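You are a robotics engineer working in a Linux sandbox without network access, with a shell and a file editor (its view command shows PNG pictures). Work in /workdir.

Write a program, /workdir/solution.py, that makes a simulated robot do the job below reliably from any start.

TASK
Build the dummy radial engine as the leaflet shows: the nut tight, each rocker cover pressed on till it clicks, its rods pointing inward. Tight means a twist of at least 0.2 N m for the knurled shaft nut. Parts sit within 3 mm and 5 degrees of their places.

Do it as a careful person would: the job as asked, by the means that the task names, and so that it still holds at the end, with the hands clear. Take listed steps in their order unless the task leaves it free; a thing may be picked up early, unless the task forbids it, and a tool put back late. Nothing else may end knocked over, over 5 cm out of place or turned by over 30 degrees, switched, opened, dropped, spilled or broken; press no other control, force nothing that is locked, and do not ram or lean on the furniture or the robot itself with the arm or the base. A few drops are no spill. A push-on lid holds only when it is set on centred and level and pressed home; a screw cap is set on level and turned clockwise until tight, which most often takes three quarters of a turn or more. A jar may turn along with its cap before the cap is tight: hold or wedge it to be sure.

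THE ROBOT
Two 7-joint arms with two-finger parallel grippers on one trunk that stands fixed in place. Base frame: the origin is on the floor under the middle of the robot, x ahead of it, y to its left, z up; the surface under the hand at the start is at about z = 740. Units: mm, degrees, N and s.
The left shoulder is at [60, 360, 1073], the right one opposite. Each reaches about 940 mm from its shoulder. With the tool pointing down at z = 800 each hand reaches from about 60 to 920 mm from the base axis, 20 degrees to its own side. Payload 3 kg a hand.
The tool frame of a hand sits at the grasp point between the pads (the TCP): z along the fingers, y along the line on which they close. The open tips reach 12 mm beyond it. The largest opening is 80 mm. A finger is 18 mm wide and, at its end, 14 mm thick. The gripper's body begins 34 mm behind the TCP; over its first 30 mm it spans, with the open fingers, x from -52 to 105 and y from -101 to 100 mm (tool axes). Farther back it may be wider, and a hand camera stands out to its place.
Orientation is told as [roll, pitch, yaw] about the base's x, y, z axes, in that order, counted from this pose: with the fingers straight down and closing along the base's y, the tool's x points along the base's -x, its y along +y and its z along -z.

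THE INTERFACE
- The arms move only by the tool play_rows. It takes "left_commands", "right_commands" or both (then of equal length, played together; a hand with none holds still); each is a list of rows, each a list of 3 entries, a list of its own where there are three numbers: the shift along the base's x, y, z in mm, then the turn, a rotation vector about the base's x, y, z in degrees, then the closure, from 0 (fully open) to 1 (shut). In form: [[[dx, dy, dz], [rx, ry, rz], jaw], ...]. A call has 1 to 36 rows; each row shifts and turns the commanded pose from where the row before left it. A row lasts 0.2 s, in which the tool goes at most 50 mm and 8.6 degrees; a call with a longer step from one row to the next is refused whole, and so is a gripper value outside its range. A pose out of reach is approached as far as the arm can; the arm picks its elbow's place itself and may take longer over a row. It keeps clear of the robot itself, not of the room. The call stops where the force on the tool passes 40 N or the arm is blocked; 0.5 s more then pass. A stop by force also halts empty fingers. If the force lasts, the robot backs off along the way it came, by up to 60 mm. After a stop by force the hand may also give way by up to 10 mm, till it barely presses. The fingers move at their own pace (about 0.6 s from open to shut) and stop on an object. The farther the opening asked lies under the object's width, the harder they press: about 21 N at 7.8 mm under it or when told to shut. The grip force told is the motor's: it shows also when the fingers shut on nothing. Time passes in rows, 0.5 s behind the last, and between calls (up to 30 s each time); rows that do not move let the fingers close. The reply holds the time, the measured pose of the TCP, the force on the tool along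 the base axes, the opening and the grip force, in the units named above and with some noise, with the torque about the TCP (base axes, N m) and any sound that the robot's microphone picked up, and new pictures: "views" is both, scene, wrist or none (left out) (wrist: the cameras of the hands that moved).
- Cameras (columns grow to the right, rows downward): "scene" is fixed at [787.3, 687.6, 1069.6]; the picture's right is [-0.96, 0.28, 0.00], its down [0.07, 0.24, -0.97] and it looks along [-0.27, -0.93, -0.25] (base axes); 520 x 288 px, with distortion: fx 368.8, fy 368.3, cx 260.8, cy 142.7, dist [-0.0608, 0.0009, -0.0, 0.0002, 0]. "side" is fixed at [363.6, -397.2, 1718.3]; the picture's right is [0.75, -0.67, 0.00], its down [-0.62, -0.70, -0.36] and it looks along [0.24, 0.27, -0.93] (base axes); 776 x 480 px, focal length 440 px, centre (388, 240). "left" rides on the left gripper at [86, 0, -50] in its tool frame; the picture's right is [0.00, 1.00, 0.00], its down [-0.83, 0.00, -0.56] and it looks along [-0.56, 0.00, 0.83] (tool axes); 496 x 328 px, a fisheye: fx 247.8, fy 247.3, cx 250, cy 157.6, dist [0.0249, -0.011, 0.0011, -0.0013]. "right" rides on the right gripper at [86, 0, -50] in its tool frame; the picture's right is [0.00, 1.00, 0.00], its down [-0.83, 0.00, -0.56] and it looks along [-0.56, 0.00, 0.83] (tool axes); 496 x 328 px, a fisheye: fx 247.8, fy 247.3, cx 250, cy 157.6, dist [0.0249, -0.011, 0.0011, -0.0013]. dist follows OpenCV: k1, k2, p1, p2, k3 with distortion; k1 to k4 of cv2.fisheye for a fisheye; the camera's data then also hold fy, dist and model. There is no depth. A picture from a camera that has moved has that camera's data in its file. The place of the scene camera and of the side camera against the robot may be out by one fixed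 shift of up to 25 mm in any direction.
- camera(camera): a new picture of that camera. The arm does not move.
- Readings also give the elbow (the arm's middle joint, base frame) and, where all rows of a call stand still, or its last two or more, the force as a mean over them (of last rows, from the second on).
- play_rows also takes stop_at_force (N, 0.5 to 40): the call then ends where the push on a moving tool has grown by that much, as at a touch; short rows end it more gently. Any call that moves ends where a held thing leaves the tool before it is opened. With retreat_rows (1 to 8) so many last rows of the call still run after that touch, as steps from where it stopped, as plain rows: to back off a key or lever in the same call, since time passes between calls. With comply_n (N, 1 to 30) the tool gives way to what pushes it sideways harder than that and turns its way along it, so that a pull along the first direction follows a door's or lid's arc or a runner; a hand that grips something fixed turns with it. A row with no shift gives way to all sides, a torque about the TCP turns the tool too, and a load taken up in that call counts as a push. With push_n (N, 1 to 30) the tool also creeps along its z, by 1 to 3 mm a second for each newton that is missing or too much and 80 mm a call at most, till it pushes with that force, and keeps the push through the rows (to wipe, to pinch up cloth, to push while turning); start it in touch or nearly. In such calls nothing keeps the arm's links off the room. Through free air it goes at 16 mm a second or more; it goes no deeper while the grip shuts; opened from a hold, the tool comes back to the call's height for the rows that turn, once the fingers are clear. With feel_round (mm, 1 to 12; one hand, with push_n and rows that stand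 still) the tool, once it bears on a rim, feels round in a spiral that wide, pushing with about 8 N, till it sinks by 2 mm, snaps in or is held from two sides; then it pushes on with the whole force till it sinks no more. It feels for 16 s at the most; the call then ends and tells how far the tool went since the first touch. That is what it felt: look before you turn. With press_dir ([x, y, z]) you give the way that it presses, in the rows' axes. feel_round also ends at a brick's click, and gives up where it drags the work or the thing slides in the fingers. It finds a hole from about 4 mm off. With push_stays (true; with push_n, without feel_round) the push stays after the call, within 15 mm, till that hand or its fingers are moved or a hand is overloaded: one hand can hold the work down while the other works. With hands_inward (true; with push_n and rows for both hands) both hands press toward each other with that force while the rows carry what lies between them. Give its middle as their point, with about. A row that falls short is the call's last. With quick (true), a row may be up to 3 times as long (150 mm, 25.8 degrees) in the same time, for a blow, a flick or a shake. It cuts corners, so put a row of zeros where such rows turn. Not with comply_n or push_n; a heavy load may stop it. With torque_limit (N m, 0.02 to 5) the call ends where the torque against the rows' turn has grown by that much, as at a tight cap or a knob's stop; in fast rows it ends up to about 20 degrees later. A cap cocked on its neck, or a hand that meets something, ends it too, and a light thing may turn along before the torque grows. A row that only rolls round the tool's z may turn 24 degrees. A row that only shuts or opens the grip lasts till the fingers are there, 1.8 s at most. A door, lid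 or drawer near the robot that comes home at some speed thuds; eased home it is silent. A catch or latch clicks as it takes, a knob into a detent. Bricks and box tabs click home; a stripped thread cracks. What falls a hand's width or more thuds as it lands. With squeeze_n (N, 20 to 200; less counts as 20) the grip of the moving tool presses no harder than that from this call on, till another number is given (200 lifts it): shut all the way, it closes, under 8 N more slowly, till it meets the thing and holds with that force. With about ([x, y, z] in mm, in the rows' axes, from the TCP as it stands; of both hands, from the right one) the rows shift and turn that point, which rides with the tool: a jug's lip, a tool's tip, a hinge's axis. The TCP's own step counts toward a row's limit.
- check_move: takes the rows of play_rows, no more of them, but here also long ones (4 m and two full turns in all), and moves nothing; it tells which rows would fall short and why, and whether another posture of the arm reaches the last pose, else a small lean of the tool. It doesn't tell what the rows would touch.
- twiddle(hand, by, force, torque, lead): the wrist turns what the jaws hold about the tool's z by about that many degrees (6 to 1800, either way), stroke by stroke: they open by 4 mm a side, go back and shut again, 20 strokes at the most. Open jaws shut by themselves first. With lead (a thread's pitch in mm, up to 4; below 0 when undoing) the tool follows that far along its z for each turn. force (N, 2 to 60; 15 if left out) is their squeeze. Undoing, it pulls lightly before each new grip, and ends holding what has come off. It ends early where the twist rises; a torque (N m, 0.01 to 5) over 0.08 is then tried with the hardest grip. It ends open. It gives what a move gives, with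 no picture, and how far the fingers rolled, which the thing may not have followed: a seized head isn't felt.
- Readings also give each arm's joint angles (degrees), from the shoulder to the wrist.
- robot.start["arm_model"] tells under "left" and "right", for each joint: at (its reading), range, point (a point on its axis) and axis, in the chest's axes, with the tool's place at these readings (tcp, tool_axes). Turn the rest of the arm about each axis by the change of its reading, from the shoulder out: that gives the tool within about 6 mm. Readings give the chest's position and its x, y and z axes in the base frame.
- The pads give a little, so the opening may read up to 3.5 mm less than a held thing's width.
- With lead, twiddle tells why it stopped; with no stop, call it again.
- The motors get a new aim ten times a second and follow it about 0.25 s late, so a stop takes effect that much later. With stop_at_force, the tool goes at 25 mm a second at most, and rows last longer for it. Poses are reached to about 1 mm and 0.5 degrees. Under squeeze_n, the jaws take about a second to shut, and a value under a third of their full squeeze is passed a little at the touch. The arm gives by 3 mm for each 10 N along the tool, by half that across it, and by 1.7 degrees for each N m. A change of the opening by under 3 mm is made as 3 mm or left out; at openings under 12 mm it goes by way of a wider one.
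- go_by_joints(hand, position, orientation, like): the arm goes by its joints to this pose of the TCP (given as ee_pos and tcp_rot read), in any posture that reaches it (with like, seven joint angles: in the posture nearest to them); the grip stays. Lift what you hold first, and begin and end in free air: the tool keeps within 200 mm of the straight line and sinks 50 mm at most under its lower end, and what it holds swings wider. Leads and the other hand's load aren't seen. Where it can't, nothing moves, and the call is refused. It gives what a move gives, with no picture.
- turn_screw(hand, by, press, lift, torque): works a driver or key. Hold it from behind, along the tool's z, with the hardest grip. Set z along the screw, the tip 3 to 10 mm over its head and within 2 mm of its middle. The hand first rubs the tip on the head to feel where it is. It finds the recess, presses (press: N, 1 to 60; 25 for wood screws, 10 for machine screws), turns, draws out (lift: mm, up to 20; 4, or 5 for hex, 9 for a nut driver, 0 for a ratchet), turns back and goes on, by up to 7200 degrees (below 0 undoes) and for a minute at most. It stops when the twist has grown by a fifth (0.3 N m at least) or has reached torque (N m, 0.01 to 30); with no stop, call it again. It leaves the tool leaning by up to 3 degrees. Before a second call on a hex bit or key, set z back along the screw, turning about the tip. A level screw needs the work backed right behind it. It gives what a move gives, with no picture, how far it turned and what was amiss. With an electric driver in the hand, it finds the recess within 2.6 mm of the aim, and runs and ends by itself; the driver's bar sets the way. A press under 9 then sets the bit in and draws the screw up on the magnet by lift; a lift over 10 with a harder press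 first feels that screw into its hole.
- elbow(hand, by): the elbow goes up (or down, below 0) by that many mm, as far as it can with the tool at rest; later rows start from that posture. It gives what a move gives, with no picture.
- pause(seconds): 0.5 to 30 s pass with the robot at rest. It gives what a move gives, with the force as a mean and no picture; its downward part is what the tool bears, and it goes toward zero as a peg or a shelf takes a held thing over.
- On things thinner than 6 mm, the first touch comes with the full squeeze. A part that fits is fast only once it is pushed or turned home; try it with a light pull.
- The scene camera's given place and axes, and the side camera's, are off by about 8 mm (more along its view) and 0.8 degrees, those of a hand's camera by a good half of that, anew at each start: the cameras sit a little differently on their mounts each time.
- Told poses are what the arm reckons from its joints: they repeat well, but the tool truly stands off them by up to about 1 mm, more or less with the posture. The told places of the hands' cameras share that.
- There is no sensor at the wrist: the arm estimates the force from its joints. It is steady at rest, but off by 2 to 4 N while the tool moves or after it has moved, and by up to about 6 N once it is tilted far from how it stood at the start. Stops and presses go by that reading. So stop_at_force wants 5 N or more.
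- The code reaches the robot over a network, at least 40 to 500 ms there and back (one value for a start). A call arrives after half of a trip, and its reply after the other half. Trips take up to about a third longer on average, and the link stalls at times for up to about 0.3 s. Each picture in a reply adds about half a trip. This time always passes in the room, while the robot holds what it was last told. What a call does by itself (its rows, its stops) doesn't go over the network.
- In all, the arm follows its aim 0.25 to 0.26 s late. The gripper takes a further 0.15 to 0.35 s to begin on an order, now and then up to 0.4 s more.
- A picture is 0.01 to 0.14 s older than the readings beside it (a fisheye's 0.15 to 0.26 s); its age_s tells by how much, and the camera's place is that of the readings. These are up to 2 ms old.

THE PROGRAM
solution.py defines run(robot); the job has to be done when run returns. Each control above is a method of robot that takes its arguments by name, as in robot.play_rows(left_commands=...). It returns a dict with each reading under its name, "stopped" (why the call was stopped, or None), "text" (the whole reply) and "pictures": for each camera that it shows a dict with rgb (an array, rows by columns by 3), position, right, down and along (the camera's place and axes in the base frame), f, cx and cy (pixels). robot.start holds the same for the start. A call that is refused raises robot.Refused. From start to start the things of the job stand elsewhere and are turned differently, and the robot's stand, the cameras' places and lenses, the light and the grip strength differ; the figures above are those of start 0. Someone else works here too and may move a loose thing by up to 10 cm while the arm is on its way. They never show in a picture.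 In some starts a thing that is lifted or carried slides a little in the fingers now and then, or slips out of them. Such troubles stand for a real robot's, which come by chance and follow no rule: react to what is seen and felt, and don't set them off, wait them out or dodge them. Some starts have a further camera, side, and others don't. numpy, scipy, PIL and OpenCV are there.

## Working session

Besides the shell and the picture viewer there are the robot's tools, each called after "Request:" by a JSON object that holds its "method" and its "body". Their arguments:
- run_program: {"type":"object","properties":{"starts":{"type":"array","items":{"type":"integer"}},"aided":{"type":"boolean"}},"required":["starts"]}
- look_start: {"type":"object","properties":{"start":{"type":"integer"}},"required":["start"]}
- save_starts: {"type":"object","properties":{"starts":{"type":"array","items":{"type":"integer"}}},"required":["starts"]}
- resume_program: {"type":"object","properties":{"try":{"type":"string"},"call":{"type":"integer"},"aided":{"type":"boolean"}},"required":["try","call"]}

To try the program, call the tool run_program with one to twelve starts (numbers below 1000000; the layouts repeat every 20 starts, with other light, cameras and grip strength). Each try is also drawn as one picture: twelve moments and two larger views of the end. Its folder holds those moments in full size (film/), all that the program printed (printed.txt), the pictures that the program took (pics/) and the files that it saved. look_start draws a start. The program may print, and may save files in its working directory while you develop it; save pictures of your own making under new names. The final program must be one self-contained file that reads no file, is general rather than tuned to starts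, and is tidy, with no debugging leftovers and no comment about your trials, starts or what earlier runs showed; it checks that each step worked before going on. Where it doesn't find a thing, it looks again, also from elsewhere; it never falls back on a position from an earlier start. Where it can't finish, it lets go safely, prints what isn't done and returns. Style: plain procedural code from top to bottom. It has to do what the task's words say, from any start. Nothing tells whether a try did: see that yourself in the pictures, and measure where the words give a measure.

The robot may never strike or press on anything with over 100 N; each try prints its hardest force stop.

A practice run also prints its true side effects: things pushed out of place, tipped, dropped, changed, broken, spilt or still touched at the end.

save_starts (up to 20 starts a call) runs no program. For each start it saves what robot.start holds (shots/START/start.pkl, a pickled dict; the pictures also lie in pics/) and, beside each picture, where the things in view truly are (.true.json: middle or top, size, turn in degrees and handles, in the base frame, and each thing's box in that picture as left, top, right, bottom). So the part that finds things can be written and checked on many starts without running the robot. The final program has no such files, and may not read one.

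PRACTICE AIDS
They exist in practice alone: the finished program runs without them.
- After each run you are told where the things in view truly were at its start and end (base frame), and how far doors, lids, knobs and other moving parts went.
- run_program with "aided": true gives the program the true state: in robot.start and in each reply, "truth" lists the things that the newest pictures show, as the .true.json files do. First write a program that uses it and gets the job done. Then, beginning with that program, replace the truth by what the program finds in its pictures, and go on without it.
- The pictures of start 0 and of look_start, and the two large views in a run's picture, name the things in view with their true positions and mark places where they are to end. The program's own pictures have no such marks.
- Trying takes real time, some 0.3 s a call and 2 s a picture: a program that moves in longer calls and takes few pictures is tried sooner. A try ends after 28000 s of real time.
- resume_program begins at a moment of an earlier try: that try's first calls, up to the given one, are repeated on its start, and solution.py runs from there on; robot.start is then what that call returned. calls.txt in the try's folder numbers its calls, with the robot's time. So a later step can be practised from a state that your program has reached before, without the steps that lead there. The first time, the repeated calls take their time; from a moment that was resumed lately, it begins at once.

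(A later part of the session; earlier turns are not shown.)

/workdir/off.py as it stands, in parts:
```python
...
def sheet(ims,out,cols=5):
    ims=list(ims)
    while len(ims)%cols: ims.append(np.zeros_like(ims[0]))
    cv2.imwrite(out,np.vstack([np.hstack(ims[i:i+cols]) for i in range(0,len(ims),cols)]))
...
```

Request:
{"method": "run_program", "body": {"starts": [193,194,195,196,197,198,199,200,201,202,203,204]}}

```text
start 193: the program ran to its end; ended at 1113 s after 564 calls; force stops 0; side effects: none; picture: runs/042_start193/film.png
truly, at the start (base frame, mm): engine backplate middle [496.0, -79.0, 787.0], turned -86.0 degrees; finned cylinder middle [334.0, -49.0, 755.0], turned 10.0 degrees; finned cylinder middle [429.0, 70.0, 755.0], turned -1.0 degrees; finned cylinder middle [335.0, 52.0, 755.0], turned 8.0 degrees; finned cylinder middle [518.0, 66.0, 755.0], turned -13.0 degrees; finned cylinder middle [434.0, 139.0, 755.0], turned -2.0 degrees; finned cylinder middle [418.0, 198.0, 755.0], turned -4.0 degrees; finned cylinder middle [347.0, 304.0, 755.0], turned 10.0 degrees; crankcase front middle [671.0, 242.0, 754.0], turned -124.0 degrees; ignition ring middle [535.0, -388.0, 744.0], turned -71.0 degrees; gear housing middle [543.0, 150.0, 752.0], turned -41.0 degrees; rocker cover middle [333.0, -150.0, 746.0], turned -16.0 degrees; rocker cover middle [537.0, -271.0, 746.0], turned 15.0 degrees; rocker cover middle [335.0, -216.0, 746.0], turned -17.0 degrees; rocker cover middle [435.0, -226.0, 746.0], turned 2.0 degrees; rocker cover middle [387.0, -283.0, 746.0], turned -19.0 degrees
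truly, at the end (base frame, mm): engine backplate middle [495.0, -79.0, 787.0], turned -91.0 degrees; finned cylinder middle [559.0, -80.0, 775.0], turned 1.0 degrees; finned cylinder middle [482.0, -17.0, 775.0], turned 101.0 degrees; finned cylinder middle [535.0, -30.0, 775.0], turned 50.0 degrees; finned cylinder middle [438.0, -105.0, 775.0], turned -155.0 degrees; finned cylinder middle [480.0, -139.0, 775.0], turned -104.0 degrees; finned cylinder middle [439.0, -50.0, 775.0], turned 154.0 degrees; finned cylinder middle [534.0, -129.0, 775.0], turned -51.0 degrees; crankcase front middle [495.0, -78.0, 782.0], turned 171.0 degrees; ignition ring middle [495.0, -78.0, 786.0], turned -71.0 degrees; gear housing middle [495.0, -78.0, 808.0], turned 84.0 degrees; rocker cover middle [481.0, -11.0, 790.0], turned 102.0 degrees; rocker cover middle [479.0, -145.0, 790.0], turned -104.0 degrees; rocker cover middle [538.0, -133.0, 790.0], turned -52.0 degrees; rocker cover middle [433.0, -107.0, 790.0], turned -154.0 degrees; rocker cover middle [564.0, -79.0, 790.0], turned -2.0 degrees
Looking again: the gear housing slipped out of the fingers
Looking again: the gear housing slipped out of the fingers
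The nut took a twist of 0.44 N m.
The engine is built.

start 194: the program ran to its end; ended at 1084 s after 479 calls; force stops 1, the hardest at 40 N; side effects: none; picture: runs/042_start194/film.png
truly, at the start (base frame, mm): engine backplate middle [440.0, -134.0, 787.0], turned -94.0 degrees; finned cylinder middle [347.0, 14.0, 755.0], turned 20.0 degrees; finned cylinder middle [450.0, 21.0, 755.0], turned -7.0 degrees; finned cylinder middle [337.0, 82.0, 755.0], turned -10.0 degrees; finned cylinder middle [459.0, 82.0, 755.0], turned 2.0 degrees; finned cylinder middle [309.0, 144.0, 755.0], turned 7.0 degrees; finned cylinder middle [438.0, 140.0, 755.0], turned 6.0 degrees; finned cylinder middle [401.0, 206.0, 755.0], turned 30.0 degrees; crankcase front middle [562.0, 94.0, 754.0], turned -62.0 degrees; ignition ring middle [464.0, -495.0, 744.0], turned -112.0 degrees; gear housing middle [571.0, 215.0, 752.0], turned -11.0 degrees; rocker cover middle [314.0, -283.0, 746.0], turned 13.0 degrees; rocker cover middle [525.0, -276.0, 746.0], turned 5.0 degrees; rocker cover middle [372.0, -345.0, 746.0], turned 3.0 degrees; rocker cover middle [445.0, -288.0, 746.0], turned 1.0 degrees; rocker cover middle [347.0, -401.0, 746.0], turned -11.0 degrees
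truly, at the end (base frame, mm): engine backplate middle [437.0, -135.0, 787.0], turned -101.0 degrees; finned cylinder middle [434.0, -72.0, 775.0], turned 92.0 degrees; finned cylinder middle [376.0, -152.0, 775.0], turned -165.0 degrees; finned cylinder middle [485.0, -94.0, 775.0], turned 41.0 degrees; finned cylinder middle [386.0, -98.0, 775.0], turned 144.0 degrees; finned cylinder middle [499.0, -147.0, 775.0], turned -11.0 degrees; finned cylinder middle [466.0, -191.0, 775.0], turned -62.0 degrees; finned cylinder middle [411.0, -193.0, 775.0], turned -113.0 degrees; crankcase front middle [437.0, -135.0, 782.0], turned -177.0 degrees; ignition ring middle [436.0, -134.0, 786.0], turned -76.0 degrees; gear housing middle [437.0, -135.0, 808.0], turned -172.0 degrees; rocker cover middle [409.0, -198.0, 790.0], turned -114.0 degrees; rocker cover middle [504.0, -148.0, 790.0], turned -11.0 degrees; rocker cover middle [489.0, -90.0, 790.0], turned 40.0 degrees; rocker cover middle [381.0, -95.0, 790.0], turned 144.0 degrees; rocker cover middle [468.0, -196.0, 790.0], turned -62.0 degrees
The nut took a twist of 0.34 N m.
The engine is built.

start 195: the program ran to its end; ended at 1079 s after 522 calls; force stops 1, the hardest at 40 N; side effects: none; picture: runs/042_start195/film.png
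truly, at the start (base frame, mm): engine backplate middle [444.0, -75.0, 787.0], turned -88.0 degrees; finned cylinder middle [320.0, 77.0, 755.0], turned 0.0 degrees; finned cylinder middle [473.0, 66.0, 755.0], turned 5.0 degrees; finned cylinder middle [360.0, 132.0, 755.0], turned 3.0 degrees; finned cylinder middle [455.0, 133.0, 755.0], turned 14.0 degrees; finned cylinder middle [360.0, 187.0, 755.0], turned -8.0 degrees; finned cylinder middle [459.0, 210.0, 755.0], turned -18.0 degrees; finned cylinder middle [357.0, 252.0, 755.0], turned 17.0 degrees; crankcase front middle [603.0, 149.0, 754.0], turned 120.0 degrees; ignition ring middle [621.0, -384.0, 744.0], turned 173.0 degrees; gear housing middle [460.0, 290.0, 752.0], turned -77.0 degrees; rocker cover middle [307.0, -216.0, 746.0], turned -10.0 degrees; rocker cover middle [559.0, -252.0, 746.0], turned 30.0 degrees; rocker cover middle [344.0, -270.0, 746.0], turned 7.0 degrees; rocker cover middle [435.0, -235.0, 746.0], turned 27.0 degrees; rocker cover middle [314.0, -333.0, 746.0], turned -40.0 degrees
truly, at the end (base frame, mm): engine backplate middle [443.0, -76.0, 787.0], turned -90.0 degrees; finned cylinder middle [482.0, -125.0, 775.0], turned -51.0 degrees; finned cylinder middle [386.0, -48.0, 775.0], turned 154.0 degrees; finned cylinder middle [429.0, -137.0, 775.0], turned -103.0 degrees; finned cylinder middle [482.0, -26.0, 775.0], turned 51.0 degrees; finned cylinder middle [386.0, -103.0, 775.0], turned -154.0 degrees; finned cylinder middle [506.0, -76.0, 775.0], turned -1.0 degrees; finned cylinder middle [429.0, -14.0, 775.0], turned 103.0 degrees; crankcase front middle [443.0, -76.0, 782.0], turned -35.0 degrees; ignition ring middle [444.0, -75.0, 786.0], turned 18.0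 degrees; gear housing middle [443.0, -76.0, 808.0], turned -83.0 degrees; rocker cover middle [428.0, -143.0, 790.0], turned -102.0 degrees; rocker cover middle [486.0, -129.0, 790.0], turned -51.0 degrees; rocker cover middle [427.0, -9.0, 790.0], turned 102.0 degrees; rocker cover middle [381.0, -106.0, 790.0], turned -154.0 degrees; rocker cover middle [381.0, -46.0, 790.0], turned 155.0 degrees
The nut took a twist of 0.41 N m.
The engine is built.

start 196: the program ran to its end; ended at 896 s after 479 calls; force stops 0; side effects: none; picture: runs/042_start196/film.png
truly, at the start (base frame, mm): engine backplate middle [405.0, -179.0, 787.0], turned 90.0 degrees; finned cylinder middle [339.0, -34.0, 755.0], turned -8.0 degrees; finned cylinder middle [453.0, -44.0, 755.0], turned -4.0 degrees; finned cylinder middle [349.0, 26.0, 755.0], turned -11.0 degrees; finned cylinder middle [451.0, 26.0, 755.0], turned 9.0 degrees; finned cylinder middle [349.0, 87.0, 755.0], turned -15.0 degrees; finned cylinder middle [489.0, 143.0, 755.0], turned -18.0 degrees; finned cylinder middle [326.0, 156.0, 755.0], turned -2.0 degrees; crankcase front middle [564.0, 26.0, 754.0], turned 96.0 degrees; ignition ring middle [550.0, -428.0, 744.0], turned -150.0 degrees; gear housing middle [627.0, 174.0, 752.0], turned 32.0 degrees; rocker cover middle [372.0, -339.0, 746.0], turned 9.0 degrees; rocker cover middle [491.0, -324.0, 746.0], turned -19.0 degrees; rocker cover middle [355.0, -389.0, 746.0], turned -2.0 degrees; rocker cover middle [435.0, -402.0, 746.0], turned 2.0 degrees; rocker cover middle [307.0, -454.0, 746.0], turned 15.0 degrees
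truly, at the end (base frame, mm): engine backplate middle [406.0, -178.0, 787.0], turned 83.0 degrees; finned cylinder middle [343.0, -171.0, 775.0], turned 174.0 degrees; finned cylinder middle [361.0, -223.0, 775.0], turned -135.0 degrees; finned cylinder middle [372.0, -125.0, 775.0], turned 121.0 degrees; finned cylinder middle [427.0, -119.0, 775.0], turned 71.0 degrees; finned cylinder middle [459.0, -212.0, 775.0], turned -33.0 degrees; finned cylinder middle [413.0, -241.0, 775.0], turned -84.0 degrees; finned cylinder middle [465.0, -157.0, 775.0], turned 19.0 degrees; crankcase front middle [406.0, -178.0, 782.0], turned -139.0 degrees; ignition ring middle [406.0, -178.0, 786.0], turned -28.0 degrees; gear housing middle [406.0, -178.0, 808.0], turned 153.0 degrees; rocker cover middle [338.0, -170.0, 790.0], turned 175.0 degrees; rocker cover middle [357.0, -227.0, 790.0], turned -135.0 degrees; rocker cover middle [370.0, -120.0, 790.0], turned 123.0 degrees; rocker cover middle [471.0, -156.0, 790.0], turned 19.0 degrees; rocker cover middle [429.0, -114.0, 790.0], turned 71.0 degrees
The nut took a twist of 0.29 N m.
The engine is built.

start 197: the program ran to its end; ended at 1043 s after 516 calls; force stops 0; side effects: none; picture: runs/042_start197/film.png
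truly, at the start (base frame, mm): engine backplate middle [541.0, -85.0, 787.0], turned 176.0 degrees; finned cylinder middle [378.0, 61.0, 755.0], turned 15.0 degrees; finned cylinder middle [548.0, 68.0, 755.0], turned -5.0 degrees; finned cylinder middle [405.0, 134.0, 755.0], turned 2.0 degrees; finned cylinder middle [492.0, 126.0, 755.0], turned 12.0 degrees; finned cylinder middle [391.0, 192.0, 755.0], turned 14.0 degrees; finned cylinder middle [484.0, 205.0, 755.0], turned -14.0 degrees; finned cylinder middle [425.0, 294.0, 755.0], turned 1.0 degrees; crankcase front middle [610.0, 164.0, 754.0], turned 147.0 degrees; ignition ring middle [535.0, -456.0, 744.0], turned -115.0 degrees; gear housing middle [680.0, 272.0, 752.0], turned 124.0 degrees; rocker cover middle [388.0, -158.0, 746.0], turned -17.0 degrees; rocker cover middle [551.0, -229.0, 746.0], turned -2.0 degrees; rocker cover middle [379.0, -294.0, 746.0], turned -4.0 degrees; rocker cover middle [470.0, -235.0, 746.0], turned 14.0 degrees; rocker cover middle [419.0, -352.0, 746.0], turned -13.0 degrees
truly, at the end (base frame, mm): engine backplate middle [478.0, -55.0, 787.0], turned 173.0 degrees; finned cylinder middle [523.0, -100.0, 775.0], turned -46.0 degrees; finned cylinder middle [425.0, -89.0, 775.0], turned -148.0 degrees; finned cylinder middle [420.0, -34.0, 775.0], turned 160.0 degrees; finned cylinder middle [513.0, -2.0, 775.0], turned 58.0 degrees; finned cylinder middle [459.0, 4.0, 775.0], turned 108.0 degrees; finned cylinder middle [541.0, -49.0, 775.0], turned 6.0 degrees; finned cylinder middle [471.0, -118.0, 775.0], turned -98.0 degrees; crankcase front middle [478.0, -55.0, 782.0], turned -2.0 degrees; ignition ring middle [478.0, -54.0, 786.0], turned -158.0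 degrees; gear housing middle [478.0, -55.0, 808.0], turned -27.0 degrees; rocker cover middle [470.0, -123.0, 790.0], turned -98.0 degrees; rocker cover middle [457.0, 9.0, 790.0], turned 109.0 degrees; rocker cover middle [516.0, 2.0, 790.0], turned 58.0 degrees; rocker cover middle [415.0, -32.0, 790.0], turned 160.0 degrees; rocker cover middle [547.0, -48.0, 790.0], turned 6.0 degrees
Looking again: the plate is not where it was
The nut took a twist of 0.42 N m.
The engine is built.

start 198: the program ran to its end; ended at 1011 s after 528 calls; force stops 0; side effects: none; picture: runs/042_start198/film.png
truly, at the start (base frame, mm): engine backplate middle [450.0, -81.0, 787.0], turned -90.0 degrees; finned cylinder middle [377.0, 59.0, 755.0], turned 15.0 degrees; finned cylinder middle [500.0, 55.0, 755.0], turned -6.0 degrees; finned cylinder middle [402.0, 127.0, 755.0], turned -5.0 degrees; finned cylinder middle [488.0, 110.0, 755.0], turned 5.0 degrees; finned cylinder middle [494.0, 265.0, 755.0], turned 4.0 degrees; finned cylinder middle [520.0, 207.0, 755.0], turned -3.0 degrees; finned cylinder middle [407.0, 207.0, 755.0], turned 35.0 degrees; crankcase front middle [636.0, 159.0, 754.0], turned 177.0 degrees; ignition ring middle [518.0, -447.0, 744.0], turned 24.0 degrees; gear housing middle [691.0, 245.0, 752.0], turned 129.0 degrees; rocker cover middle [372.0, -229.0, 746.0], turned -41.0 degrees; rocker cover middle [592.0, -224.0, 746.0], turned 15.0 degrees; rocker cover middle [354.0, -298.0, 746.0], turned -4.0 degrees; rocker cover middle [456.0, -254.0, 746.0], turned 6.0 degrees; rocker cover middle [427.0, -340.0, 746.0], turned -5.0 degrees
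truly, at the end (base frame, mm): engine backplate middle [450.0, -82.0, 787.0], turned -93.0 degrees; finned cylinder middle [513.0, -84.0, 775.0], turned -3.0 degrees; finned cylinder middle [392.0, -106.0, 775.0], turned -157.0 degrees; finned cylinder middle [439.0, -19.0, 775.0], turned 100.0 degrees; finned cylinder middle [434.0, -142.0, 775.0], turned -105.0 degrees; finned cylinder middle [487.0, -132.0, 775.0], turned -54.0 degrees; finned cylinder middle [395.0, -52.0, 775.0], turned 152.0 degrees; finned cylinder middle [491.0, -34.0, 775.0], turned 51.0 degrees; crankcase front middle [450.0, -81.0, 782.0], turned -84.0 degrees; ignition ring middle [451.0, -82.0, 786.0], turned -123.0 degrees; gear housing middle [450.0, -81.0, 808.0], turned 174.0 degrees; rocker cover middle [390.0, -49.0, 790.0], turned 152.0 degrees; rocker cover middle [438.0, -14.0, 790.0], turned 100.0 degrees; rocker cover middle [491.0, -136.0, 790.0], turned -55.0 degrees; rocker cover middle [387.0, -108.0, 790.0], turned -157.0 degrees; rocker cover middle [494.0, -29.0, 790.0], turned 48.0 degrees
Looking again: the gear housing slipped out of the fingers
The nut took a twist of 0.46 N m.
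The engine is built.

start 199: the program ran to its end; ended at 920 s after 464 calls; force stops 0; side effects: none; picture: runs/042_start199/film.png
truly, at the start (base frame, mm): engine backplate middle [557.0, -86.0, 787.0], turned -84.0 degrees; finned cylinder middle [372.0, 25.0, 755.0], turned 4.0 degrees; finned cylinder middle [467.0, 69.0, 755.0], turned -19.0 degrees; finned cylinder middle [392.0, 135.0, 755.0], turned -4.0 degrees; finned cylinder middle [513.0, 131.0, 755.0], turned 7.0 degrees; finned cylinder middle [401.0, 197.0, 755.0], turned 7.0 degrees; finned cylinder middle [509.0, 237.0, 755.0], turned 27.0 degrees; finned cylinder middle [477.0, 307.0, 755.0], turned 1.0 degrees; crankcase front middle [635.0, 107.0, 754.0], turned 33.0 degrees; ignition ring middle [374.0, -94.0, 744.0], turned -55.0 degrees; gear housing middle [620.0, 266.0, 752.0], turned -169.0 degrees; rocker cover middle [402.0, -205.0, 746.0], turned -37.0 degrees; rocker cover middle [547.0, -237.0, 746.0], turned 5.0 degrees; rocker cover middle [361.0, -286.0, 746.0], turned 10.0 degrees; rocker cover middle [458.0, -275.0, 746.0], turned -32.0 degrees; rocker cover middle [412.0, -344.0, 746.0], turned 8.0 degrees
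truly, at the end (base frame, mm): engine backplate middle [558.0, -87.0, 787.0], turned -88.0 degrees; finned cylinder middle [621.0, -84.0, 775.0], turned 2.0 degrees; finned cylinder middle [599.0, -134.0, 775.0], turned -49.0 degrees; finned cylinder middle [542.0, -26.0, 775.0], turned 105.0 degrees; finned cylinder middle [595.0, -36.0, 775.0], turned 54.0 degrees; finned cylinder middle [546.0, -148.0, 775.0], turned -101.0 degrees; finned cylinder middle [500.0, -61.0, 775.0], turned 157.0 degrees; finned cylinder middle [502.0, -116.0, 775.0], turned -152.0 degrees; crankcase front middle [558.0, -86.0, 782.0], turned -17.0 degrees; ignition ring middle [558.0, -85.0, 786.0], turned -104.0 degrees; gear housing middle [558.0, -86.0, 808.0], turned 64.0 degrees; rocker cover middle [545.0, -154.0, 790.0], turned -101.0 degrees; rocker cover middle [497.0, -118.0, 790.0], turned -152.0 degrees; rocker cover middle [598.0, -31.0, 790.0], turned 53.0 degrees; rocker cover middle [603.0, -138.0, 790.0], turned -50.0 degrees; rocker cover middle [540.0, -20.0, 790.0], turned 105.0 degrees
The nut took a twist of 0.45 N m.
The engine is built.

start 200: the program ran to its end; ended at 1217 s after 552 calls; force stops 0; side effects: none; picture: runs/042_start200/film.png
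truly, at the start (base frame, mm): engine backplate middle [628.0, -132.0, 787.0], turned -88.0 degrees; finned cylinder middle [462.0, -94.0, 755.0], turned 29.0 degrees; finned cylinder middle [545.0, 14.0, 755.0], turned 9.0 degrees; finned cylinder middle [405.0, -21.0, 755.0], turned 4.0 degrees; finned cylinder middle [680.0, 66.0, 755.0], turned 38.0 degrees; finned cylinder middle [439.0, 104.0, 755.0], turned -25.0 degrees; finned cylinder middle [556.0, 73.0, 755.0], turned -1.0 degrees; finned cylinder middle [438.0, 189.0, 755.0], turned 33.0 degrees; crankcase front middle [820.0, 111.0, 754.0], turned -86.0 degrees; ignition ring middle [708.0, -403.0, 744.0], turned -173.0 degrees; gear housing middle [709.0, 182.0, 752.0], turned -98.0 degrees; rocker cover middle [401.0, -198.0, 746.0], turned -16.0 degrees; rocker cover middle [683.0, -298.0, 746.0], turned -9.0 degrees; rocker cover middle [516.0, -281.0, 746.0], turned 20.0 degrees; rocker cover middle [603.0, -329.0, 746.0], turned 3.0 degrees; rocker cover middle [416.0, -290.0, 746.0], turned 0.0 degrees
truly, at the end (base frame, mm): engine backplate middle [627.0, -133.0, 787.0], turned -92.0 degrees; finned cylinder middle [690.0, -136.0, 775.0], turned -3.0 degrees; finned cylinder middle [572.0, -103.0, 775.0], turned 152.0 degrees; finned cylinder middle [669.0, -85.0, 775.0], turned 50.0 degrees; finned cylinder middle [610.0, -194.0, 775.0], turned -106.0 degrees; finned cylinder middle [664.0, -184.0, 775.0], turned -54.0 degrees; finned cylinder middle [570.0, -158.0, 775.0], turned -156.0 degrees; finned cylinder middle [616.0, -71.0, 775.0], turned 101.0 degrees; crankcase front middle [627.0, -132.0, 782.0], turned -84.0 degrees; ignition ring middle [627.0, -131.0, 786.0], turned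 -175.0 degrees; gear housing middle [627.0, -132.0, 808.0], turned -103.0 degrees; rocker cover middle [696.0, -136.0, 790.0], turned -4.0 degrees; rocker cover middle [567.0, -100.0, 790.0], turned 152.0 degrees; rocker cover middle [615.0, -65.0, 790.0], turned 101.0 degrees; rocker cover middle [609.0, -199.0, 790.0], turned -106.0 degrees; rocker cover middle [672.0, -81.0, 790.0], turned 48.0 degrees
Looking again: the cylinder slipped out of the fingers
Looking again: a shaft nut is not where it was
The nut took a twist of 0.44 N m.
The engine is built.

start 201: the program ran to its end; ended at 1130 s after 572 calls; force stops 0; side effects: none; picture: runs/042_start201/film.png
truly, at the start (base frame, mm): engine backplate middle [578.0, -80.0, 787.0], turned -90.0 degrees; finned cylinder middle [417.0, 68.0, 755.0], turned -8.0 degrees; finned cylinder middle [615.0, 72.0, 755.0], turned 11.0 degrees; finned cylinder middle [457.0, 128.0, 755.0], turned 1.0 degrees; finned cylinder middle [658.0, 154.0, 755.0], turned 14.0 degrees; finned cylinder middle [431.0, 190.0, 755.0], turned -14.0 degrees; finned cylinder middle [553.0, 160.0, 755.0], turned -1.0 degrees; finned cylinder middle [538.0, 294.0, 755.0], turned -20.0 degrees; crankcase front middle [776.0, 273.0, 754.0], turned -2.0 degrees; ignition ring middle [737.0, -416.0, 744.0], turned 110.0 degrees; gear housing middle [414.0, 385.0, 752.0], turned -161.0 degrees; rocker cover middle [407.0, -217.0, 746.0], turned 16.0 degrees; rocker cover middle [644.0, -218.0, 746.0], turned 14.0 degrees; rocker cover middle [435.0, -287.0, 746.0], turned -30.0 degrees; rocker cover middle [542.0, -276.0, 746.0], turned -2.0 degrees; rocker cover middle [398.0, -350.0, 746.0], turned -5.0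 degrees
truly, at the end (base frame, mm): engine backplate middle [577.0, -80.0, 787.0], turned -95.0 degrees; finned cylinder middle [640.0, -85.0, 775.0], turned -6.0 degrees; finned cylinder middle [522.0, -48.0, 775.0], turned 149.0 degrees; finned cylinder middle [612.0, -133.0, 775.0], turned -56.0 degrees; finned cylinder middle [558.0, -140.0, 775.0], turned -108.0 degrees; finned cylinder middle [568.0, -17.0, 775.0], turned 97.0 degrees; finned cylinder middle [620.0, -34.0, 775.0], turned 46.0 degrees; finned cylinder middle [518.0, -102.0, 775.0], turned -159.0 degrees; crankcase front middle [577.0, -79.0, 782.0], turned -155.0 degrees; ignition ring middle [577.0, -79.0, 786.0], turned 17.0 degrees; gear housing middle [577.0, -79.0, 808.0], turned 103.0 degrees; rocker cover middle [615.0, -137.0, 790.0], turned -57.0 degrees; rocker cover middle [513.0, -104.0, 790.0], turned -158.0 degrees; rocker cover middle [645.0, -86.0, 790.0], turned -4.0 degrees; rocker cover middle [518.0, -45.0, 790.0], turned 150.0 degrees; rocker cover middle [624.0, -30.0, 790.0], turned 47.0 degrees
Looking again: the fingers did not close well on a shaft nut
The nut took a twist of 0.43 N m.
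The engine is built.

start 202: the program ran to its end; ended at 1431 s after 649 calls; force stops 0; side effects: none; picture: runs/042_start202/film.png
truly, at the start (base frame, mm): engine backplate middle [632.0, -83.0, 787.0], turned -96.0 degrees; finned cylinder middle [461.0, -52.0, 755.0], turned -2.0 degrees; finned cylinder middle [551.0, 67.0, 755.0], turned 16.0 degrees; finned cylinder middle [456.0, 105.0, 755.0], turned 17.0 degrees; finned cylinder middle [694.0, 105.0, 755.0], turned 34.0 degrees; finned cylinder middle [482.0, 188.0, 755.0], turned 3.0 degrees; finned cylinder middle [594.0, 215.0, 755.0], turned 2.0 degrees; finned cylinder middle [473.0, 296.0, 755.0], turned -17.0 degrees; crankcase front middle [753.0, 251.0, 754.0], turned -139.0 degrees; ignition ring middle [739.0, -319.0, 744.0], turned -77.0 degrees; gear housing middle [630.0, 286.0, 752.0], turned 74.0 degrees; rocker cover middle [461.0, -209.0, 746.0], turned -35.0 degrees; rocker cover middle [606.0, -229.0, 746.0], turned 4.0 degrees; rocker cover middle [505.0, -285.0, 746.0], turned -3.0 degrees; rocker cover middle [595.0, -296.0, 746.0], turned -16.0 degrees; rocker cover middle [472.0, -344.0, 746.0], turned -5.0 degrees
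truly, at the end (base frame, mm): engine backplate middle [632.0, -85.0, 787.0], turned -97.0 degrees; finned cylinder middle [695.0, -93.0, 775.0], turned -8.0 degrees; finned cylinder middle [626.0, -22.0, 775.0], turned 96.0 degrees; finned cylinder middle [678.0, -41.0, 775.0], turned 43.0 degrees; finned cylinder middle [611.0, -144.0, 775.0], turned -110.0 degrees; finned cylinder middle [665.0, -139.0, 775.0], turned -60.0 degrees; finned cylinder middle [579.0, -50.0, 775.0], turned 147.0 degrees; finned cylinder middle [573.0, -105.0, 775.0], turned -161.0 degrees; crankcase front middle [633.0, -84.0, 782.0], turned -147.0 degrees; ignition ring middle [633.0, -84.0, 786.0], turned -84.0 degrees; gear housing middle [633.0, -84.0, 808.0], turned -23.0 degrees; rocker cover middle [700.0, -93.0, 790.0], turned -8.0 degrees; rocker cover middle [567.0, -107.0, 790.0], turned -162.0 degrees; rocker cover middle [626.0, -17.0, 790.0], turned 95.0 degrees; rocker cover middle [667.0, -144.0, 790.0], turned -59.0 degrees; rocker cover middle [682.0, -37.0, 790.0], turned 43.0 degrees
Looking again: the cylinder slipped out of the fingers
Looking again: the cylinder slipped out of the fingers
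Looking again: the gear housing slipped out of the fingers
The nut took a twist of 0.29 N m.
The engine is built.

start 203: the program ran to its end; ended at 1009 s after 530 calls; force stops 0; side effects: none; picture: runs/042_start203/film.png
truly, at the start (base frame, mm): engine backplate middle [608.0, -133.0, 787.0], turned -99.0 degrees; finned cylinder middle [433.0, -116.0, 755.0], turned -15.0 degrees; finned cylinder middle [543.0, 26.0, 755.0], turned 1.0 degrees; finned cylinder middle [455.0, 30.0, 755.0], turned -3.0 degrees; finned cylinder middle [584.0, 86.0, 755.0], turned 7.0 degrees; finned cylinder middle [448.0, 114.0, 755.0], turned -3.0 degrees; finned cylinder middle [649.0, 154.0, 755.0], turned -4.0 degrees; finned cylinder middle [504.0, 224.0, 755.0], turned -20.0 degrees; crankcase front middle [673.0, 74.0, 754.0], turned -90.0 degrees; ignition ring middle [661.0, -525.0, 744.0], turned 5.0 degrees; gear housing middle [679.0, 223.0, 752.0], turned 41.0 degrees; rocker cover middle [442.0, -247.0, 746.0], turned -9.0 degrees; rocker cover middle [613.0, -284.0, 746.0], turned 4.0 degrees; rocker cover middle [422.0, -316.0, 746.0], turned 31.0 degrees; rocker cover middle [511.0, -301.0, 746.0], turned -3.0 degrees; rocker cover middle [452.0, -396.0, 746.0], turned -5.0 degrees
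truly, at the end (base frame, mm): engine backplate middle [609.0, -134.0, 787.0], turned -99.0 degrees; finned cylinder middle [671.0, -143.0, 775.0], turned -9.0 degrees; finned cylinder middle [557.0, -98.0, 775.0], turned 145.0 degrees; finned cylinder middle [655.0, -91.0, 775.0], turned 43.0 degrees; finned cylinder middle [640.0, -188.0, 775.0], turned -60.0 degrees; finned cylinder middle [604.0, -71.0, 775.0], turned 94.0 degrees; finned cylinder middle [586.0, -192.0, 775.0], turned -111.0 degrees; finned cylinder middle [548.0, -152.0, 775.0], turned -163.0 degrees; crankcase front middle [609.0, -133.0, 782.0], turned -99.0 degrees; ignition ring middle [609.0, -133.0, 786.0], turned 86.0 degrees; gear housing middle [609.0, -134.0, 808.0], turned 30.0 degrees; rocker cover middle [604.0, -65.0, 790.0], turned 94.0 degrees; rocker cover middle [584.0, -197.0, 790.0], turned -111.0 degrees; rocker cover middle [553.0, -95.0, 790.0], turned 146.0 degrees; rocker cover middle [643.0, -193.0, 790.0], turned -61.0 degrees; rocker cover middle [659.0, -87.0, 790.0], turned 43.0 degrees
Looking again: the fingers did not close well on a cylinder
The nut took a twist of 0.29 N m.
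The engine is built.

start 204: the program ran to its end; ended at 1032 s after 551 calls; force stops 0; side effects: none; picture: runs/042_start204/film.png
truly, at the start (base frame, mm): engine backplate middle [476.0, -90.0, 787.0], turned 95.0 degrees; finned cylinder middle [358.0, 53.0, 755.0], turned 6.0 degrees; finned cylinder middle [488.0, 66.0, 755.0], turned 7.0 degrees; finned cylinder middle [355.0, 134.0, 755.0], turned -15.0 degrees; finned cylinder middle [581.0, 89.0, 755.0], turned -28.0 degrees; finned cylinder middle [382.0, 198.0, 755.0], turned -4.0 degrees; finned cylinder middle [490.0, 136.0, 755.0], turned -37.0 degrees; finned cylinder middle [443.0, 280.0, 755.0], turned -18.0 degrees; crankcase front middle [751.0, 218.0, 754.0], turned 155.0 degrees; ignition ring middle [643.0, -273.0, 744.0], turned 25.0 degrees; gear housing middle [696.0, 120.0, 752.0], turned -142.0 degrees; rocker cover middle [411.0, -239.0, 746.0], turned -6.0 degrees; rocker cover middle [520.0, -234.0, 746.0], turned -3.0 degrees; rocker cover middle [405.0, -296.0, 746.0], turned -20.0 degrees; rocker cover middle [501.0, -287.0, 746.0], turned -7.0 degrees; rocker cover middle [473.0, -415.0, 746.0], turned -20.0 degrees
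truly, at the end (base frame, mm): engine backplate middle [476.0, -88.0, 787.0], turned 78.0 degrees; finned cylinder middle [503.0, -31.0, 775.0], turned 65.0 degrees; finned cylinder middle [428.0, -128.0, 775.0], turned -141.0 degrees; finned cylinder middle [477.0, -151.0, 775.0], turned -89.0 degrees; finned cylinder middle [526.0, -127.0, 775.0], turned -38.0 degrees; finned cylinder middle [448.0, -32.0, 775.0], turned 117.0 degrees; finned cylinder middle [538.0, -74.0, 775.0], turned 14.0 degrees; finned cylinder middle [415.0, -75.0, 775.0], turned 168.0 degrees; crankcase front middle [477.0, -88.0, 782.0], turned -34.0 degrees; ignition ring middle [477.0, -87.0, 786.0], turned -172.0 degrees; gear housing middle [476.0, -88.0, 808.0], turned 25.0 degrees; rocker cover middle [410.0, -74.0, 790.0], turned 167.0 degrees; rocker cover middle [423.0, -131.0, 790.0], turned -142.0 degrees; rocker cover middle [531.0, -130.0, 790.0], turned -38.0 degrees; rocker cover middle [477.0, -156.0, 790.0], turned -89.0 degrees; rocker cover middle [543.0, -72.0, 790.0], turned 13.0 degrees
Looking again: the cylinder slipped out of the fingers
The nut took a twist of 0.31 N m.
The engine is built.
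```

```bash
cd /workdir; export OMP_NUM_THREADS=1; cmp solution.py runs/042_start204/solution.py && echo same; python3 - <<'EOF'
import glob,json,re,sys
from off import *
from PIL import Image
ends={193:(495,-79),194:(437,-135),195:(443,-76),196:(406,-178),197:(478,-55),198:(450,-82),199:(558,-87),200:(627,-133),201:(577,-80),202:(632,-85),203:(609,-134),204:(476,-88)}
ims=[]
for s in ends:
    f=sorted(glob.glob(f'runs/042_start{s}/pics/*.png'))[-1]
    im=cv2.imread(f)[::-1,::-1]; im=(255*(im/255.)**0.8).astype(np.uint8).copy(); cv2.putText(im,str(s),(5,22),0,0.8,(255,255,255),2); ims.append(im)
sheet(ims,'v/end042.png',3)
EOF
```

```text
same
```

View /workdir/v/end042.png

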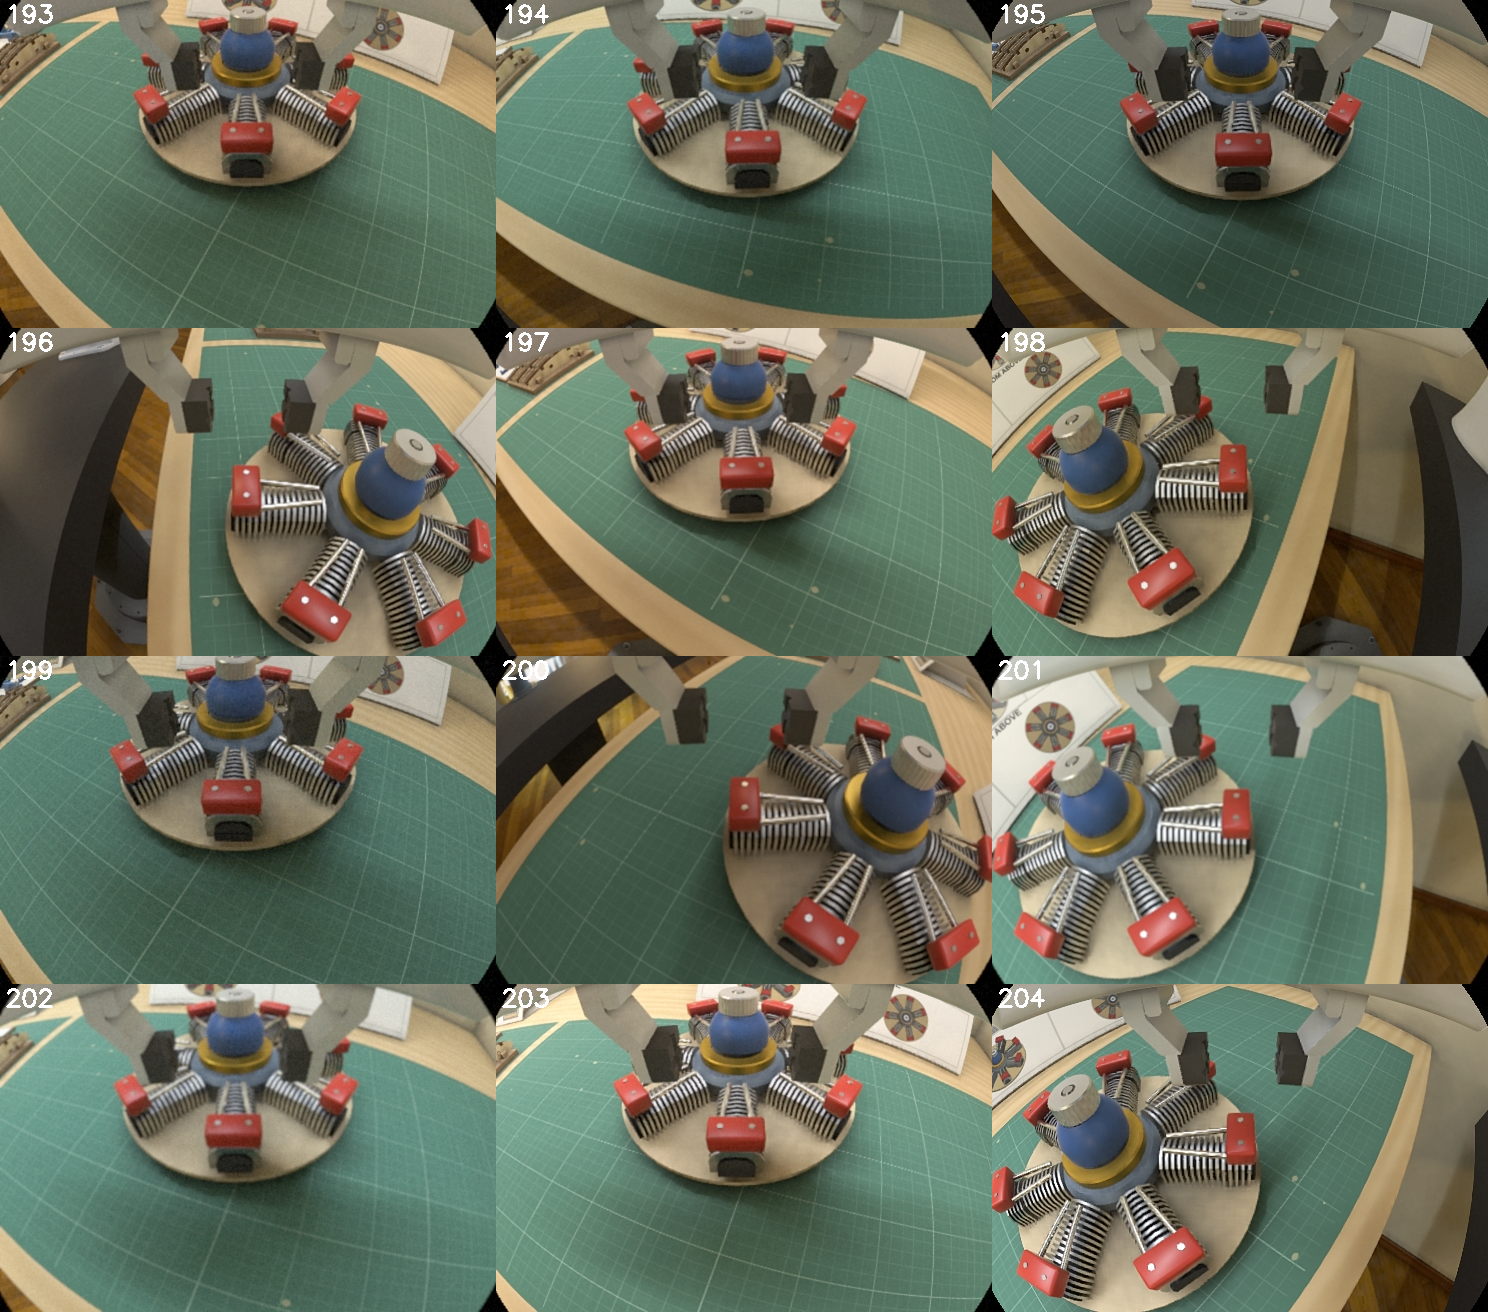

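View /workdir/runs/042_start202/film.png

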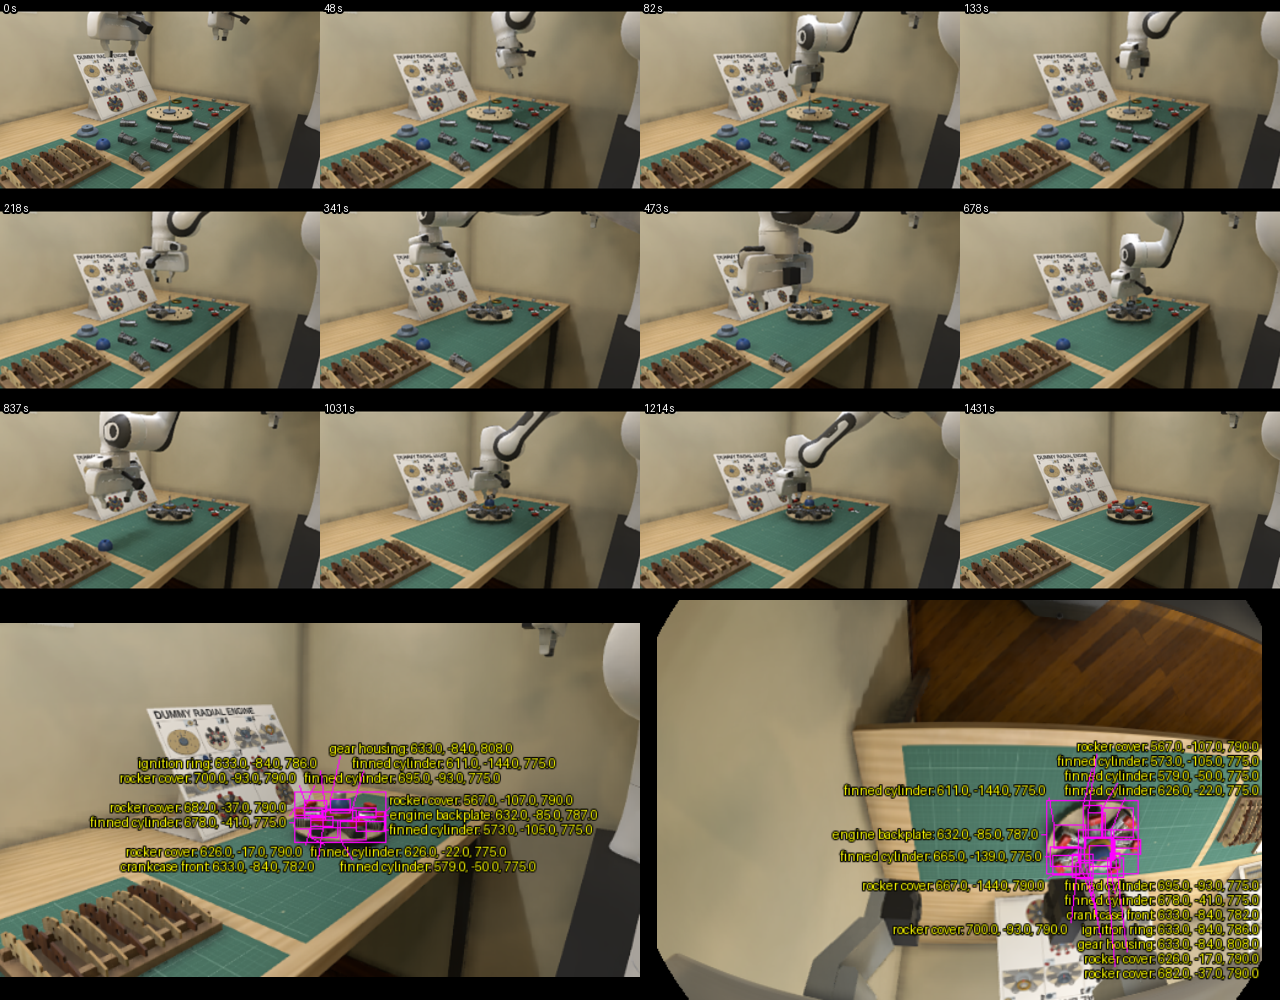

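```bash
cd /workdir; ls runs/042_start199/film; python3 - <<'EOF'
import glob
from off import *
ims=[]
for s in range(193,205):
    im=cv2.imread(sorted(glob.glob(f'runs/042_start{s}/film/*.png'))[-1]); b,g,r=[c.astype(float)+10 for c in cv2.split(im)]
    red=(r/g>2.2)&(r>70)&(g/b<1.6); ys,xs=np.nonzero(red); cx,cy=int(np.median(xs)),int(np.median(ys))
    crop=cv2.resize(cv2.getRectSubPix(im,(150,100),(cx,cy)),(450,300),interpolation=cv2.INTER_CUBIC); cv2.putText(crop,str(s),(5,22),0,0.8,(255,255,255),2); ims.append(crop)
sheet(ims,'v/end042b.png',3)
EOF
```

```text
00_0s.png
01_35s.png
02_72s.png
03_112s.png
04_159s.png
05_224s.png
06_312s.png
07_434s.png
08_598s.png
09_700s.png
10_828s.png
11_920s.png
```

View /workdir/v/end042b.png

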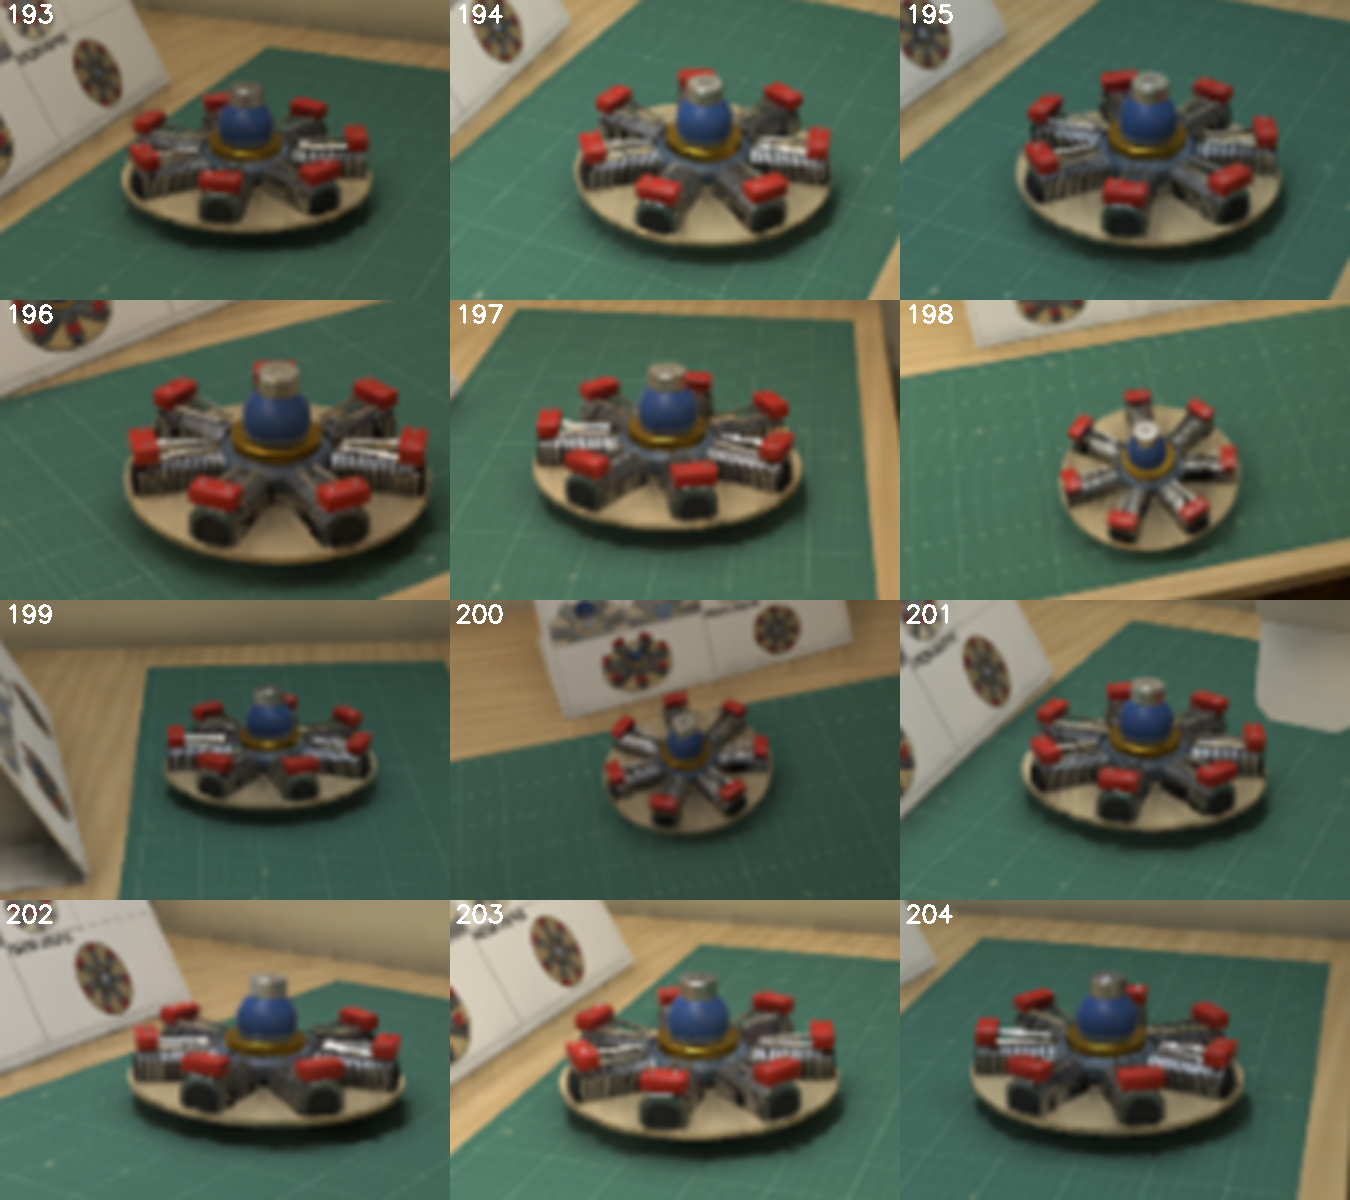

